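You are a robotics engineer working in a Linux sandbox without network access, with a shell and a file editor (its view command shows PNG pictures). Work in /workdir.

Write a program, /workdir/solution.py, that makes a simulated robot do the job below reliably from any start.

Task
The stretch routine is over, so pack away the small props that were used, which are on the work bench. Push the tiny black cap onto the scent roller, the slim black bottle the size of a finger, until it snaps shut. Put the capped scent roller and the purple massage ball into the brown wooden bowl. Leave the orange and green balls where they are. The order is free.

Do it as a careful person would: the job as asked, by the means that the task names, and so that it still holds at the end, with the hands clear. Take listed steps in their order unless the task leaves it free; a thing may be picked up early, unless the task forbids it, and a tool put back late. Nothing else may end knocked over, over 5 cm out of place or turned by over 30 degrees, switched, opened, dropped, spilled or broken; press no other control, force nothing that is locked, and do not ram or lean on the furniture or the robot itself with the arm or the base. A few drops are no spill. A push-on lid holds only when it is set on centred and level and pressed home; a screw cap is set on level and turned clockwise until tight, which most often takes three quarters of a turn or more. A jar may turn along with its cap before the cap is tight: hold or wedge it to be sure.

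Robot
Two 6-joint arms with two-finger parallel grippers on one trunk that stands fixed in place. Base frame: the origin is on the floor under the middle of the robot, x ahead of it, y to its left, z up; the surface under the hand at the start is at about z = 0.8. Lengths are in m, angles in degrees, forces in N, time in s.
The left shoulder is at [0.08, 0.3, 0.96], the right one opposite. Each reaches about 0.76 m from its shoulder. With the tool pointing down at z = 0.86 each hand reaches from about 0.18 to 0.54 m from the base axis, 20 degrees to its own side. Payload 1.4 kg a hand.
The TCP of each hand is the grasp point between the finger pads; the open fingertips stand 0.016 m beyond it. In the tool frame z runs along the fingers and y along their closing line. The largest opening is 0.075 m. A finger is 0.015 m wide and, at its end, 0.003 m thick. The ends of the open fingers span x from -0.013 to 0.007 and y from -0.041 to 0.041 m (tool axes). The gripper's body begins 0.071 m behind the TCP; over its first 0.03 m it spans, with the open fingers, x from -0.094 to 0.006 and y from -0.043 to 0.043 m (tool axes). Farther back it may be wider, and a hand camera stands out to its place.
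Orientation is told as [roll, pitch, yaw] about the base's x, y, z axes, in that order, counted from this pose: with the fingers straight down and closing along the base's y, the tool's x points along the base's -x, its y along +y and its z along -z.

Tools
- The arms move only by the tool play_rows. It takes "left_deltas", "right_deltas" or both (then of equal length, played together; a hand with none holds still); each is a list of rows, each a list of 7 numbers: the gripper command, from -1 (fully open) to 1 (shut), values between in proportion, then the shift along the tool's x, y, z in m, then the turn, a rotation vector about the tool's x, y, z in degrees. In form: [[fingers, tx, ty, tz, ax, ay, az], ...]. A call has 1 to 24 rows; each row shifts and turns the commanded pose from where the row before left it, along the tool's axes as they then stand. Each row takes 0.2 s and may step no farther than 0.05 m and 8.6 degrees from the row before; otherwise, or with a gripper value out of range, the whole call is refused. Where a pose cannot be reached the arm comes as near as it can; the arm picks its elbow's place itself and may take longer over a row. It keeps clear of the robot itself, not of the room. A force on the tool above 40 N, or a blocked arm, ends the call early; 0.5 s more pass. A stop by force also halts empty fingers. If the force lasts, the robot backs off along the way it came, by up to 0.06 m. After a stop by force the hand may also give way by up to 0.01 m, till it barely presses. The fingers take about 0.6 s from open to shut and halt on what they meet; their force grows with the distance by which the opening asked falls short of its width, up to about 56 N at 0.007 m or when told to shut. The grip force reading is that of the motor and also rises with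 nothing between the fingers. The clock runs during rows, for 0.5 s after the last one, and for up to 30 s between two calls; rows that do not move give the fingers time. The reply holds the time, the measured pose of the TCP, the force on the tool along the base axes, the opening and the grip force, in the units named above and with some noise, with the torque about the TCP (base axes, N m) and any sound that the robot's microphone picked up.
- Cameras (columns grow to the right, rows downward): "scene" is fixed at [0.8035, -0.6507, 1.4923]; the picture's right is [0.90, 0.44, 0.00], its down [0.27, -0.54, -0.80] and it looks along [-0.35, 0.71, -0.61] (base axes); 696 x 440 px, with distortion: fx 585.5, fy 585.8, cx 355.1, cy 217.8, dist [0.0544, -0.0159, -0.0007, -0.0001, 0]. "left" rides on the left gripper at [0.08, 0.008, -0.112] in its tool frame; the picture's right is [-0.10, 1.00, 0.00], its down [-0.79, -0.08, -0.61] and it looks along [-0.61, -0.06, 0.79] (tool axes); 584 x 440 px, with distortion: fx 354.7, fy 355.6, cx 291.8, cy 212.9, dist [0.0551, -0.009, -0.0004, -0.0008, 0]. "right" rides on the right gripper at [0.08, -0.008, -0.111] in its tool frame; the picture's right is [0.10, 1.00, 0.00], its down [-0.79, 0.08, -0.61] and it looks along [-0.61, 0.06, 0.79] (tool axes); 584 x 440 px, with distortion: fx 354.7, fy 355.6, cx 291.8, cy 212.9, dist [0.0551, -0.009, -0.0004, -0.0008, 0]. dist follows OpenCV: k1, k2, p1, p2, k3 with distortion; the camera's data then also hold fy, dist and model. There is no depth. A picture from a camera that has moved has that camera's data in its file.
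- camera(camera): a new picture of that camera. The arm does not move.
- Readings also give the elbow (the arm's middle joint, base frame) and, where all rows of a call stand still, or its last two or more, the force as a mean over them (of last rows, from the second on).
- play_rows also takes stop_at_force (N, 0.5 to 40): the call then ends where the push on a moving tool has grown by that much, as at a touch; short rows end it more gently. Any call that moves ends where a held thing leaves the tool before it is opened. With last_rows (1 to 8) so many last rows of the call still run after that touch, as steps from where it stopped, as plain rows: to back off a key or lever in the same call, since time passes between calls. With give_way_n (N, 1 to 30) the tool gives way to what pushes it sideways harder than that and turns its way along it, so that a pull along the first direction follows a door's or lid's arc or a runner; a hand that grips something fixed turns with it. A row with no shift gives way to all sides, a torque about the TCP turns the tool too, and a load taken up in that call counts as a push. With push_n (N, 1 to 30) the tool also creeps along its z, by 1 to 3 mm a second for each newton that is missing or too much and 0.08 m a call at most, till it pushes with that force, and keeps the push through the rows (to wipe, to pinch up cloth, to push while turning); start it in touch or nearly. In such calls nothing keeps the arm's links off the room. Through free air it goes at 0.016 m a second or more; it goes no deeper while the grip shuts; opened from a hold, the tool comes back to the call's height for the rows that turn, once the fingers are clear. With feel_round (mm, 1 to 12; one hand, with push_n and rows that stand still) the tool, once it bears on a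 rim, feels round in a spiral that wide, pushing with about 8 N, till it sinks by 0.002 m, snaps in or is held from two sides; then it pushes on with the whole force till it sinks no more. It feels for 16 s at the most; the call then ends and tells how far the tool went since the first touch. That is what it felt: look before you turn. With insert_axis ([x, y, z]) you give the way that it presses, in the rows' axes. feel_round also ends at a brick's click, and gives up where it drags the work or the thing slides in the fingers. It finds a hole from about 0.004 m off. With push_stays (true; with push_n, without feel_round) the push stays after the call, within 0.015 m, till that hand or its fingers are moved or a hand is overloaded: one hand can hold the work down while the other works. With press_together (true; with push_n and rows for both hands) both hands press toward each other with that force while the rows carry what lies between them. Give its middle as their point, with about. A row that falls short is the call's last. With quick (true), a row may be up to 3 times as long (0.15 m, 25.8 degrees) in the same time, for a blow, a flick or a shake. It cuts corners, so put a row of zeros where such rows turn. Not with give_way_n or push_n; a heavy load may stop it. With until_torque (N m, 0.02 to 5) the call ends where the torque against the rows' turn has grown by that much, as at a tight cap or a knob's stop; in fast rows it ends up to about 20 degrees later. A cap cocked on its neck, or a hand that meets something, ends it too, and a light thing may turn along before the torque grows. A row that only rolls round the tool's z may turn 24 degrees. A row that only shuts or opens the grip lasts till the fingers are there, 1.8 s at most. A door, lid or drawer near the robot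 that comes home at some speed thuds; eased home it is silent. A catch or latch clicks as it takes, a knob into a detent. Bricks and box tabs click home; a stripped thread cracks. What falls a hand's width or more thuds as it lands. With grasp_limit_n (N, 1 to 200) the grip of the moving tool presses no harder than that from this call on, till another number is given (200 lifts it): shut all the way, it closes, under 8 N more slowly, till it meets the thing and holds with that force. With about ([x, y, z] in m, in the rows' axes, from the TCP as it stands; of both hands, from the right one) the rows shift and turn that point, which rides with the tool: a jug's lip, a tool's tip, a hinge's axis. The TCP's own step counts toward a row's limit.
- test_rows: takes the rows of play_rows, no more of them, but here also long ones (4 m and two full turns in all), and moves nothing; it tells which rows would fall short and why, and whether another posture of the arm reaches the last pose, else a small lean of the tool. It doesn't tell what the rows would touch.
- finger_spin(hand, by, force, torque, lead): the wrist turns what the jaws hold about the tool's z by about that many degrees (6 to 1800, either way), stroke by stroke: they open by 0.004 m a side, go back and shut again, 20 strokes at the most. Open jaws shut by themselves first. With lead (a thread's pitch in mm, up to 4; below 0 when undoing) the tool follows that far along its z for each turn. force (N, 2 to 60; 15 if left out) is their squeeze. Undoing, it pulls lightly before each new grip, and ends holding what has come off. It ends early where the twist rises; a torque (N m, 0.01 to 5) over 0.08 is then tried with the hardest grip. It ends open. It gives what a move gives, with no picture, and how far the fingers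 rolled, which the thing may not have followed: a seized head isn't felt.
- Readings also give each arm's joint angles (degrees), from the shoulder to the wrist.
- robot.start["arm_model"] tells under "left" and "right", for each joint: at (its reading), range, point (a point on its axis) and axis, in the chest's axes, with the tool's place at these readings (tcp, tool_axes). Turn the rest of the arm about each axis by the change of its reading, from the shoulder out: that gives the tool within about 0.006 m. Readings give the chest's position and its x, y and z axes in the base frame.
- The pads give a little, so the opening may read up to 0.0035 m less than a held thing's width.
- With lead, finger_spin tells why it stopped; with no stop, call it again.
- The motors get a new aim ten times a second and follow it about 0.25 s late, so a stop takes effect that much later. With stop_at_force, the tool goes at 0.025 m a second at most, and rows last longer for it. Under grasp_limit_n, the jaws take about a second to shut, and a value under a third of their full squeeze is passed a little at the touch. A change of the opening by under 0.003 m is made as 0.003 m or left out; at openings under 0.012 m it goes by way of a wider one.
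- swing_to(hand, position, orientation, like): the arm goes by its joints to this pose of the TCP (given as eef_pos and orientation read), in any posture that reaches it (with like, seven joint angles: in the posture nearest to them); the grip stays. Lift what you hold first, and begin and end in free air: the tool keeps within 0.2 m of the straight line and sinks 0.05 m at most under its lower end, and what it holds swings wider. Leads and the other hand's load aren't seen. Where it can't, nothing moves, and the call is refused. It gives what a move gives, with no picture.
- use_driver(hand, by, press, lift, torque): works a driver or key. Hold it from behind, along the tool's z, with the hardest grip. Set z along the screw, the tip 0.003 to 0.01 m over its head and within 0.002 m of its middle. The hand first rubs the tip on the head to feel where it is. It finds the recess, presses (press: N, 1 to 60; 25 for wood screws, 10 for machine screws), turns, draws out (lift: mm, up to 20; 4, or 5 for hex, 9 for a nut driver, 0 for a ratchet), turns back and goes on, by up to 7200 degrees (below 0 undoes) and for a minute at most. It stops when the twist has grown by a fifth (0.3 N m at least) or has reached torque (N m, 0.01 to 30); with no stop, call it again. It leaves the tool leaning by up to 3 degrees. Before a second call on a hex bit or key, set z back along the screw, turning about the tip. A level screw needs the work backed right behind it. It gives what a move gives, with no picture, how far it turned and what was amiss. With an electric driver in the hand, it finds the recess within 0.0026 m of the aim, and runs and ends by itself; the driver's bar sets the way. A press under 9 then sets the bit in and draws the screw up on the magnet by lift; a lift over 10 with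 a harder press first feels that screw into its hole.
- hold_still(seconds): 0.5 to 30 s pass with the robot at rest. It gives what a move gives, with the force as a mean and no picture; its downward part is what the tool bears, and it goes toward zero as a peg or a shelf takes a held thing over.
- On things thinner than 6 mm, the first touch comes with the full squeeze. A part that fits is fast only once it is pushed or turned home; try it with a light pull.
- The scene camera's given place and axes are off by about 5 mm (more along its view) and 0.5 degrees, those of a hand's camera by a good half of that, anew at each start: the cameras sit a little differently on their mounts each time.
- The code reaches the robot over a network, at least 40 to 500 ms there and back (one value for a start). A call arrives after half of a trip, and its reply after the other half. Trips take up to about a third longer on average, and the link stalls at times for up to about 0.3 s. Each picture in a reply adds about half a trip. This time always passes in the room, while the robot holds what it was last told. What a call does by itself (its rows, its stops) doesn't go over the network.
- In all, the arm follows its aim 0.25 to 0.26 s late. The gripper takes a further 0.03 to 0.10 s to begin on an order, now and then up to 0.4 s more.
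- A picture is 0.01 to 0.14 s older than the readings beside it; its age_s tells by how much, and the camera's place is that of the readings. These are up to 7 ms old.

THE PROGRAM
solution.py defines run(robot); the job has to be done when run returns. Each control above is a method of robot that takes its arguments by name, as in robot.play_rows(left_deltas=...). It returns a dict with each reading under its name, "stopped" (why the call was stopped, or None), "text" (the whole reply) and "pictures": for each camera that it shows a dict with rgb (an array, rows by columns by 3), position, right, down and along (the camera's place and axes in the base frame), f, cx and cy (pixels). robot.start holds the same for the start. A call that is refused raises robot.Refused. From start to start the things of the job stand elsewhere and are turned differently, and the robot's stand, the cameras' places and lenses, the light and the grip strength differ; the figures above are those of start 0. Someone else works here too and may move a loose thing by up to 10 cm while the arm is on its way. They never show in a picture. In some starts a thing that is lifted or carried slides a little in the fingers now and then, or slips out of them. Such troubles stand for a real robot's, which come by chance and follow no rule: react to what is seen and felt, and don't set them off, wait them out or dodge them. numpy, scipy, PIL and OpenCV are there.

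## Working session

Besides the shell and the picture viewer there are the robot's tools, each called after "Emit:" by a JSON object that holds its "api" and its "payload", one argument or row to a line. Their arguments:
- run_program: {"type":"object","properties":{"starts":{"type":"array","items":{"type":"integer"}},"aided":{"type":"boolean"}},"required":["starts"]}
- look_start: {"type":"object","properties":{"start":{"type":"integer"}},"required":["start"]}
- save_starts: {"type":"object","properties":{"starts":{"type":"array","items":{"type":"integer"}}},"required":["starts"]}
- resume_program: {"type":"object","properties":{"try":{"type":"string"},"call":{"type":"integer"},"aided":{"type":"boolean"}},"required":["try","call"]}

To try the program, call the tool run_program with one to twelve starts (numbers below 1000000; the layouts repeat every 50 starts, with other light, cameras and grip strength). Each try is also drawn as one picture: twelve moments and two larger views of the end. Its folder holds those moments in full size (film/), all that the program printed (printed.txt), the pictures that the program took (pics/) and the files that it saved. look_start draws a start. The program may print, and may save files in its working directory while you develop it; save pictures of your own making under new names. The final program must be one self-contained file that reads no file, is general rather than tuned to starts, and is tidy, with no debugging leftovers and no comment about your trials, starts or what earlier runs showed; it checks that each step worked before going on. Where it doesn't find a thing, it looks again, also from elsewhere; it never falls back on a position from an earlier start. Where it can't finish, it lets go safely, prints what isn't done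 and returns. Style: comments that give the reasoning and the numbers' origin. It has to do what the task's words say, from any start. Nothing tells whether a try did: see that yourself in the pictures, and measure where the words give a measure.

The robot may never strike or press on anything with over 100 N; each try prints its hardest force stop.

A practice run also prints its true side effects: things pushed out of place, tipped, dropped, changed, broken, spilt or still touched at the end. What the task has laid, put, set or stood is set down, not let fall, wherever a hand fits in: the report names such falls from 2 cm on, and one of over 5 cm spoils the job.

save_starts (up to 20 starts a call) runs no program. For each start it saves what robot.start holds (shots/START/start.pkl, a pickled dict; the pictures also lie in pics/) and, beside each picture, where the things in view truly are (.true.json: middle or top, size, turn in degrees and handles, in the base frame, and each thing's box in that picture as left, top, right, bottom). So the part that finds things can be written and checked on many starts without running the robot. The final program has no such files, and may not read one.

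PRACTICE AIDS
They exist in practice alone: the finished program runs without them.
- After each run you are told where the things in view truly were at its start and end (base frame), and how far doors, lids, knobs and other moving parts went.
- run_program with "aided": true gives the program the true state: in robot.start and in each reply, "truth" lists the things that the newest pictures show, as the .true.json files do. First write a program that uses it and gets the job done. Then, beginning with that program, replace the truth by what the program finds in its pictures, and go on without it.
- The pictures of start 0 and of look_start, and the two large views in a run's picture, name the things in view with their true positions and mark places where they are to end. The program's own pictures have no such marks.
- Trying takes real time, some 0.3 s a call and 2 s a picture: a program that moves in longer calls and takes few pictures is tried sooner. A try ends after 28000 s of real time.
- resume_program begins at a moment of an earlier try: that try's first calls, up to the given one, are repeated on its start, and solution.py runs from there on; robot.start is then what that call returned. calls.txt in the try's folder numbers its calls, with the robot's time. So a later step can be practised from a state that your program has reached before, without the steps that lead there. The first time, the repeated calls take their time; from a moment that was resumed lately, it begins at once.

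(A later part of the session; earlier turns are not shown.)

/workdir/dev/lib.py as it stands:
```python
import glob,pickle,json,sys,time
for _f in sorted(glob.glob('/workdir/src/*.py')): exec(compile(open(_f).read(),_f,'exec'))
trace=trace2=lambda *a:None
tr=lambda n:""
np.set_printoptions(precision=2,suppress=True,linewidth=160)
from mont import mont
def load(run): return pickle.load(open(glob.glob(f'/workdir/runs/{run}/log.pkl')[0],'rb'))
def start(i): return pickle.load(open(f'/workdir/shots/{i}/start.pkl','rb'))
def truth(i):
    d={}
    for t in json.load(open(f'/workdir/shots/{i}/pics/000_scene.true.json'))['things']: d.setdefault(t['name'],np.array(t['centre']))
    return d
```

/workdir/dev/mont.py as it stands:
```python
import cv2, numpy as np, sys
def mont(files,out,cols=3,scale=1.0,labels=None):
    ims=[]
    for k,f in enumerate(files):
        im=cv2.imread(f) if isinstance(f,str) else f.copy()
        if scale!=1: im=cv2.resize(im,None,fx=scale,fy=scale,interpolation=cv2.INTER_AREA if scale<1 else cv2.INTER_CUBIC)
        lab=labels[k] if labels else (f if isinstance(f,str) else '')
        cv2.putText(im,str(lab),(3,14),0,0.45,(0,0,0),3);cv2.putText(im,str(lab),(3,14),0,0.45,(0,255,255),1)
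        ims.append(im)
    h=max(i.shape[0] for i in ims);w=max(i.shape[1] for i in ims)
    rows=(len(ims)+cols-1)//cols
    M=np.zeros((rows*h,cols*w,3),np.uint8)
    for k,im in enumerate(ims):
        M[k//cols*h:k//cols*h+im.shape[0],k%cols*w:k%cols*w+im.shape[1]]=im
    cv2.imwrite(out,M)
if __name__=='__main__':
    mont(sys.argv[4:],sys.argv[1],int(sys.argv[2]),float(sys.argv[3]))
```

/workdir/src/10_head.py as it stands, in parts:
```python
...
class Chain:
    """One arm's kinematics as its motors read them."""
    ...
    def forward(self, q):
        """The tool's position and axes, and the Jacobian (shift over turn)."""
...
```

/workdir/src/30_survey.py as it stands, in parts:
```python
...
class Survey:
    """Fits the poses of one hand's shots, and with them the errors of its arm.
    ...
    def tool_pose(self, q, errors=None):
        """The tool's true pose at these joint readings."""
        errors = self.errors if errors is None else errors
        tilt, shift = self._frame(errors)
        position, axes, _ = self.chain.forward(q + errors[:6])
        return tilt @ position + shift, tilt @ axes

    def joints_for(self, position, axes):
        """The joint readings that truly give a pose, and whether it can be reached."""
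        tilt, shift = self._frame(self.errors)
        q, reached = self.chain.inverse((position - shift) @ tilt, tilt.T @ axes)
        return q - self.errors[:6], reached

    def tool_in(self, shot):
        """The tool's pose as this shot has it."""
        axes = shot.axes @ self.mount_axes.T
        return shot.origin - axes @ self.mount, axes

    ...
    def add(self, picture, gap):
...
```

```bash
cd /workdir; grep -E 'trim|rol |cap \[|down|F ' runs/007_start6/log.txt | cut -c1-130 | head -60; grep REPLY runs/007_start*/log.txt
```

```text
[5 6s] cap [ 400.82 -169.01  810.5 ] 0.8958333333333334 [11.81 -0.04 86.83] [ 0.07 -0.12  0.45]
[7 9s] cap [ 400.78 -168.71  810.5 ] 0.9583333333333334 [ 4.13  0.01 41.93] [0.15 0.03 0.16]
[9 11s] cap [ 400.82 -168.72  810.5 ] 0.7291666666666666 [-1.47 -0.01 10.75] [0.14 0.05 0.21]
[9 11s]    trim [0.72 0.27] [0. 0.]
[10 12s]    trim [0.4  0.37] [-0.31  0.03]
[11 13s]    trim [-0.33  0.05] [-0.21 -0.01]
[13 14s] cap [ 400.82 -168.89  810.5 ] 0.8125 [-0.48  0.03 10.54]
[20 24s] rol [ 503.77 -238.27  821.  ] 0.855072463768116 [-1.71  0.64 22.56]
[22 26s] rol [ 503.63 -238.46  821.  ] 0.8840579710144928 [0.34 1.06 9.83]
[22 26s]    trim [-0.34 -1.06] [0. 0.]
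[23 28s]    trim [ 0.37 -0.66] [0.28 0.21]
[24 28s]    trim [-1.26 -0.16] [0.09 0.37]
[25 29s]    trim [ 1.18 -0.58] [-0.27  0.11]
[26 30s]    trim [-0.35  0.05] [-0.03  0.31]
[27 31s]    trim [-0.05  0.05] [0.34 0.  ]
[28 31s] rol [ 503.68 -238.3   821.  ] 0.8507462686567164 [-0.02 -1.04  9.39]
[28 31s]    trim [0.02 1.04] [0. 0.]
[29 33s]    trim [ 0.58 -0.5 ] [ 0.04 -0.12]
[30 34s]    trim [ 0.36 -0.17] [-0.3   0.29]
[31 35s]    trim [ 0.36 -0.17] [-0.36  0.33]
[32 36s]    trim [0.26 0.03] [-0.44  0.37]
[33 36s] rol [ 503.72 -238.39  821.  ] 0.9104477611940298 [-0.46  1.08  8.92]
[35 38s] down [0.41 0.7  6.41]
[37 40s] down [-0.46  0.52  2.94]
[39 42s] down [0.67 0.27 2.66]
[41 44s] down [0.68 0.5  1.94]
[43 46s] down [0.74 0.55 1.92]
[45 48s] down [0.73 0.5  1.75]
[47 50s] F 3 [0.01 0.15 1.82]
[49 52s] F 6 [0.36 0.27 1.75]
[51 54s] F 9 [0.49 0.21 1.79]
[53 56s] F 12 [0.7  0.29 1.78]
[55 59s] F 16 [0.54 0.21 1.58]
[57 61s] F 20 [0.28 0.35 1.23]
[59 63s] F 24 [0.42 0.19 1.13]
[61 65s] F 28 [-2.72 -0.52 -3.35]
[63 67s] F 14 [0.26 0.05 0.53]
[65 69s] F 0 [-0.52 -0.13  0.85]
runs/007_start12/log.txt:[73 78s]   REPLY None ['heard: snap']
runs/007_start6/log.txt:[56 61s]   REPLY None ['heard: snap']
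```

```bash
cd /workdir/dev; cat > t8.py <<'E'
from lib import *
for run in ('007_start6','007_start12'):
    L=load(run);st=L[0]['r']
    ch=Chain(st['arm_model']['right'],st['chest position']);sv=Survey(ch,st['pictures']['right']);gap=.075;rows=[];q=ch.home;way=np.zeros(6)
    for k,c in enumerate(L):
        r=c['r'];gap=r.get('right_finger_gap',gap)
        if 'right_joint angles' in r:
            q2=np.radians(r['right_joint angles'])[Chain.JOINTS];way=np.where(abs(q2-q)>np.radians(.12),np.sign(q2-q),way);q=q2;pos=np.array(r['right_eef_pos'])
        if 'right' in (r.get('pictures') or {}):
            s=sv.add(r['pictures']['right'],gap);cap=[t['centre'] for t in r['truth'] if t['name']=='roller cap']
            rows.append((k,way,pos,cap))
    for (k,way,pos,cap),s,qs in zip(rows,sv.shots,sv.joints):
        qt=sv.joints_for(*sv.tool_in(s))[0]
        print(k,way.astype(int),'true-read',np.degrees(qt-qs),'mm',((sv.tool_in(s)[0]-sv.tool_pose(qs)[0])*1e3).round(1),'pic-reply',((ch.forward(qs)[0]-pos)*1e3).round(1))
E
python3 t8.py
```

```text
0 [0 0 0 0 0 0] true-read [-0.11 -0.18  0.21 -0.07 -0.06 -0.  ] mm [-0.6 -0.5  0.2] pic-reply [-0.2 -0.1  0.3]
2 [ 0 -1 -1  1  0  0] true-read [-0.02 -0.09  0.17 -0.1  -0.01  0.  ] mm [-0.3 -0.1 -0.2] pic-reply [-0.1  0.2  0.5]
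5 [ 1 -1  1 -1 -1 -1] true-read [-0.14  0.05 -0.19  0.14 -0.01  0.03] mm [ 0.7 -0.6  0.5] pic-reply [-0.8 -0.1  0.1]
7 [ 1  1  1 -1 -1  1] true-read [-0.14  0.02 -0.11  0.08 -0.08 -0.01] mm [ 0.5 -0.4  0.4] pic-reply [-1.   0.   0.2]
9 [ 1  1  1 -1 -1  1] true-read [-0.08 -0.02  0.04 -0.07 -0.09 -0.03] mm [ 0.2 -0.2 -0. ] pic-reply [-0.6  0.2  0.4]
13 [ 1  1  1 -1 -1  1] true-read [-0.04 -0.02  0.07 -0.06 -0.02  0.06] mm [-0.  -0.2 -0.2] pic-reply [-0.6  0.1  0.4]
16 [ 1  1  1 -1 -1  1] true-read [-0.04 -0.02  0.09 -0.07 -0.02  0.05] mm [-0.1 -0.2 -0.2] pic-reply [-0.6  0.1  0.5]
18 [-1 -1 -1  1 -1  1] true-read [-0.01  0.05 -0.06  0.09 -0.    0.02] mm [-0.1  0.  -0.1] pic-reply [-0.7 -0.1  0.3]
20 [-1  1 -1  1  1  1] true-read [ 0.07  0.03  0.1  -0.01  0.   -0.09] mm [-0.4  0.5 -0.6] pic-reply [-0.3  0.1  0.3]
22 [-1  1  1 -1 -1  1] true-read [ 0.02  0.13 -0.08  0.08  0.05 -0.06] mm [-0.1  0.  -0.6] pic-reply [-0.9  0.1  0.2]
28 [-1  1 -1 -1  1  1] true-read [-0.08  0.1   0.06 -0.02  0.08 -0.02] mm [-0.2 -0.9 -1. ] pic-reply [-1.3  1.3 -0.4]
33 [-1  1 -1 -1 -1  1] true-read [ 0.05  0.1   0.07 -0.03  0.06  0.02] mm [-0.3  0.3 -1. ] pic-reply [-0.9 -0.1  0.3]
35 [-1  1  1 -1 -1  1] true-read [ 0.06  0.11  0.04 -0.    0.03 -0.03] mm [-0.4  0.4 -1. ] pic-reply [-0.6  0.2  0.5]
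37 [-1  1  1 -1 -1  1] true-read [ 0.07  0.09  0.06  0.01  0.04 -0.01] mm [-0.5  0.4 -0.9] pic-reply [-0.5  0.1  0.4]
39 [-1  1  1 -1 -1  1] true-read [ 0.    0.13  0.03  0.03  0.01 -0.05] mm [-0.4 -0.1 -1.1] pic-reply [-0.6  0.3  0.7]
41 [-1 -1  1 -1 -1  1] true-read [-0.03  0.12 -0.01  0.08  0.03 -0.04] mm [-0.4 -0.4 -0.8] pic-reply [-0.7  0.1  0.4]
43 [-1 -1  1 -1 -1  1] true-read [ 0.05  0.11 -0.01  0.08  0.06  0.  ] mm [-0.4  0.2 -0.8] pic-reply [-0.7  0.   0.5]
45 [-1 -1  1 -1 -1  1] true-read [ 0.07  0.14 -0.08  0.09  0.07  0.03] mm [-0.2  0.4 -0.7] pic-reply [-0.7  0.   0.6]
47 [-1 -1  1  1 -1  1] true-read [ 0.03  0.01  0.12 -0.03  0.08 -0.01] mm [-0.4 -0.  -0.6] pic-reply [-0.3  0.3  0.6]
49 [-1 -1  1  1 -1  1] true-read [-0.05 -0.03  0.12 -0.05 -0.01 -0.03] mm [-0.2 -0.4 -0.2] pic-reply [-0.4  0.2  0.6]
51 [-1 -1  1 -1 -1  1] true-read [-0.02 -0.11  0.14 -0.1  -0.03 -0.02] mm [-0.  -0.   0.3] pic-reply [-0.5  0.1  0.5]
53 [-1 -1  1 -1 -1  1] true-read [ 0.02 -0.15  0.13 -0.11 -0.05 -0.02] mm [0.1 0.4 0.6] pic-reply [-0.7 -0.1  0.4]
55 [-1  1 -1  1 -1  1] true-read [-0.02 -0.21  0.14 -0.17 -0.06 -0.  ] mm [0.4 0.2 1. ] pic-reply [-0.5 -0.1  0.5]
57 [-1  1  1  1 -1  1] true-read [ 0.03 -0.29  0.08 -0.1  -0.06  0.01] mm [0.5 0.6 1.8] pic-reply [-0.7 -0.2 -0.1]
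59 [-1  1  1  1 -1  1] true-read [ 0.04 -0.34  0.06 -0.12 -0.11  0.01] mm [0.7 0.8 2.3] pic-reply [-0.8 -0.1 -0.1]
61 [-1  1  1  1 -1  1] true-read [ 0.04 -0.11 -0.84  0.41  0.01  0.16] mm [2.7 0.8 4.5] pic-reply [-0.7  0.   0.2]
63 [-1  1 -1  1 -1  1] true-read [-0.02 -0.18  0.1  -0.08 -0.06 -0.  ] mm [0.2 0.1 0.9] pic-reply [-0.7 -0.1  0.4]
65 [-1 -1 -1  1 -1  1] true-read [-0.04  0.07  0.08 -0.    0.02 -0.04] mm [-0.4 -0.5 -0.9] pic-reply [-0.6  0.1  0.4]
67 [-1 -1 -1  1 -1  1] true-read [-0.06  0.19 -0.03  0.06  0.08 -0.03] mm [-0.2 -0.7 -1.3] pic-reply [-0.6  0.   0. ]
0 [0 0 0 0 0 0] true-read [ 0.12 -0.04 -0.02 -0.1   0.   -0.04] mm [0.5 0.7 0.3] pic-reply [-0.  -0.2 -0.3]
2 [ 0 -1 -1  1  0  0] true-read [ 0.07 -0.07  0.05 -0.2   0.01 -0.01] mm [0.6 0.4 0.1] pic-reply [-0.   0.  -0.1]
5 [ 1  1 -1 -1  1  1] true-read [-0.09  0.05 -0.02  0.13 -0.08  0.  ] mm [-0.4 -0.6 -0.2] pic-reply [-0.4  0.3  0. ]
7 [ 1  1  1 -1  1  1] true-read [-0.15  0.09 -0.1   0.14 -0.11 -0.09] mm [ 0.1 -0.8 -0.2] pic-reply [-0.6  0.3 -0.4]
9 [ 1  1  1 -1  1  1] true-read [-0.12  0.21 -0.22  0.16 -0.13 -0.08] mm [ 0.3 -0.4 -0.5] pic-reply [-0.8 -0.2 -0. ]
17 [ 1  1  1  1 -1  1] true-read [-0.05  0.21 -0.21  0.19 -0.09 -0.01] mm [-0.1 -0.1 -0.6] pic-reply [-0.7  0.1 -0.2]
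20 [1 1 1 1 1 1] true-read [-0.    0.23 -0.19  0.13 -0.07 -0.04] mm [-0.1  0.1 -0.8] pic-reply [-0.7  0.  -0. ]
22 [-1 -1 -1  1  1  1] true-read [ 0.05  0.07  0.11  0.   -0.01 -0.02] mm [-0.8  0.1 -1. ] pic-reply [-0.5  0.4 -0.1]
24 [ 1 -1  1 -1  1 -1] true-read [-0.12  0.05  0.13 -0.04  0.    0.01] mm [-0.2 -1.  -0.8] pic-reply [-0.6  0.2 -0.1]
26 [ 1  1  1 -1  1  1] true-read [-0.14  0.05  0.09 -0.08 -0.03 -0.05] mm [ 0.1 -0.8 -0.6] pic-reply [-0.9  0.   0.1]
37 [ 1  1  1  1 -1  1] true-read [-0.05  0.05  0.12 -0.1   0.01 -0.01] mm [-0.2 -0.5 -0.7] pic-reply [-0.6  0.3 -0. ]
48 [-1  1  1 -1  1  1] true-read [ 0.04  0.06  0.11 -0.04  0.    0.04] mm [-0.7 -0.1 -0.7] pic-reply [-0.9  0.6 -0.1]
50 [ 1  1  1 -1  1  1] true-read [-0.08  0.12  0.07 -0.1  -0.04 -0.  ] mm [-0.  -0.5 -1. ] pic-reply [-0.8  0.1  0. ]
52 [ 1  1  1 -1  1  1] true-read [-0.12 -0.    0.13 -0.1  -0.1  -0.06] mm [-0.1 -0.6 -0.5] pic-reply [-0.6  0.2 -0.1]
54 [ 1 -1  1 -1  1  1] true-read [-0.12  0.02  0.15 -0.1  -0.05 -0.08] mm [-0.2 -0.8 -0.7] pic-reply [-0.6  0.3  0. ]
56 [ 1 -1  1 -1  1  1] true-read [-0.07  0.01  0.15 -0.06 -0.04 -0.05] mm [-0.4 -0.6 -0.6] pic-reply [-0.5  0.3 -0. ]
58 [ 1 -1  1 -1  1  1] true-read [ 0.02  0.06  0.05 -0.01 -0.02  0.04] mm [-0.5 -0.  -0.5] pic-reply [-0.6  0.  -0. ]
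60 [ 1 -1  1 -1  1  1] true-read [ 0.1   0.07  0.03  0.03 -0.02  0.01] mm [-0.8  0.4 -0.4] pic-reply [-0.6  0.1  0.1]
62 [ 1 -1  1 -1  1  1] true-read [ 0.1  -0.02  0.07 -0.04  0.    0.02] mm [-0.6  0.4 -0.2] pic-reply [-0.5  0.2 -0. ]
64 [ 1 -1  1 -1  1  1] true-read [ 0.09 -0.05  0.05 -0.03  0.02  0.01] mm [-0.4  0.4  0.1] pic-reply [-0.5  0.3 -0.1]
66 [ 1 -1  1 -1  1  1] true-read [ 0.16 -0.05 -0.   -0.04  0.05  0.04] mm [-0.3  0.9  0.3] pic-reply [-0.6  0.1  0.1]
68 [ 1 -1  1 -1  1  1] true-read [ 0.13 -0.07 -0.01 -0.07  0.04  0.01] mm [-0.   0.9  0.5] pic-reply [-0.8 -0.1 -0.1]
70 [ 1 -1  1 -1  1  1] true-read [ 0.11 -0.17 -0.02 -0.05  0.08  0.07] mm [0.2 0.8 1.1] pic-reply [-0.7  0.   0. ]
72 [ 1 -1  1 -1  1  1] true-read [ 0.03 -0.25 -0.05 -0.01  0.12  0.06] mm [0.6 0.3 1.7] pic-reply [-0.5  0.1  0.1]
74 [ 1  1  1 -1  1  1] true-read [-0.09 -0.3  -0.12  0.02  0.13  0.07] mm [ 1.4 -0.1  2.2] pic-reply [-0.4  0.3 -0.3]
76 [1 1 1 1 1 1] true-read [-0.05 -0.18 -0.78  0.3   0.15 -0.  ] mm [3.5 1.3 4.2] pic-reply [-0.6  0.1 -0.3]
78 [ 1 -1 -1  1  1  1] true-read [-0.01 -0.1  -0.11  0.08  0.09  0.05] mm [0.5 0.1 1.1] pic-reply [-0.7  0.3 -0.3]
80 [ 1 -1 -1  1  1  1] true-read [ 0.03  0.08  0.03  0.   -0.08 -0.01] mm [-0.6  0.2 -0.5] pic-reply [-0.6  0.3 -0.3]
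82 [ 1 -1 -1  1  1  1] true-read [ 0.09  0.03  0.16 -0.04 -0.    0.02] mm [-1.   0.1 -0.8] pic-reply [-0.5  0.5 -0.2]
```

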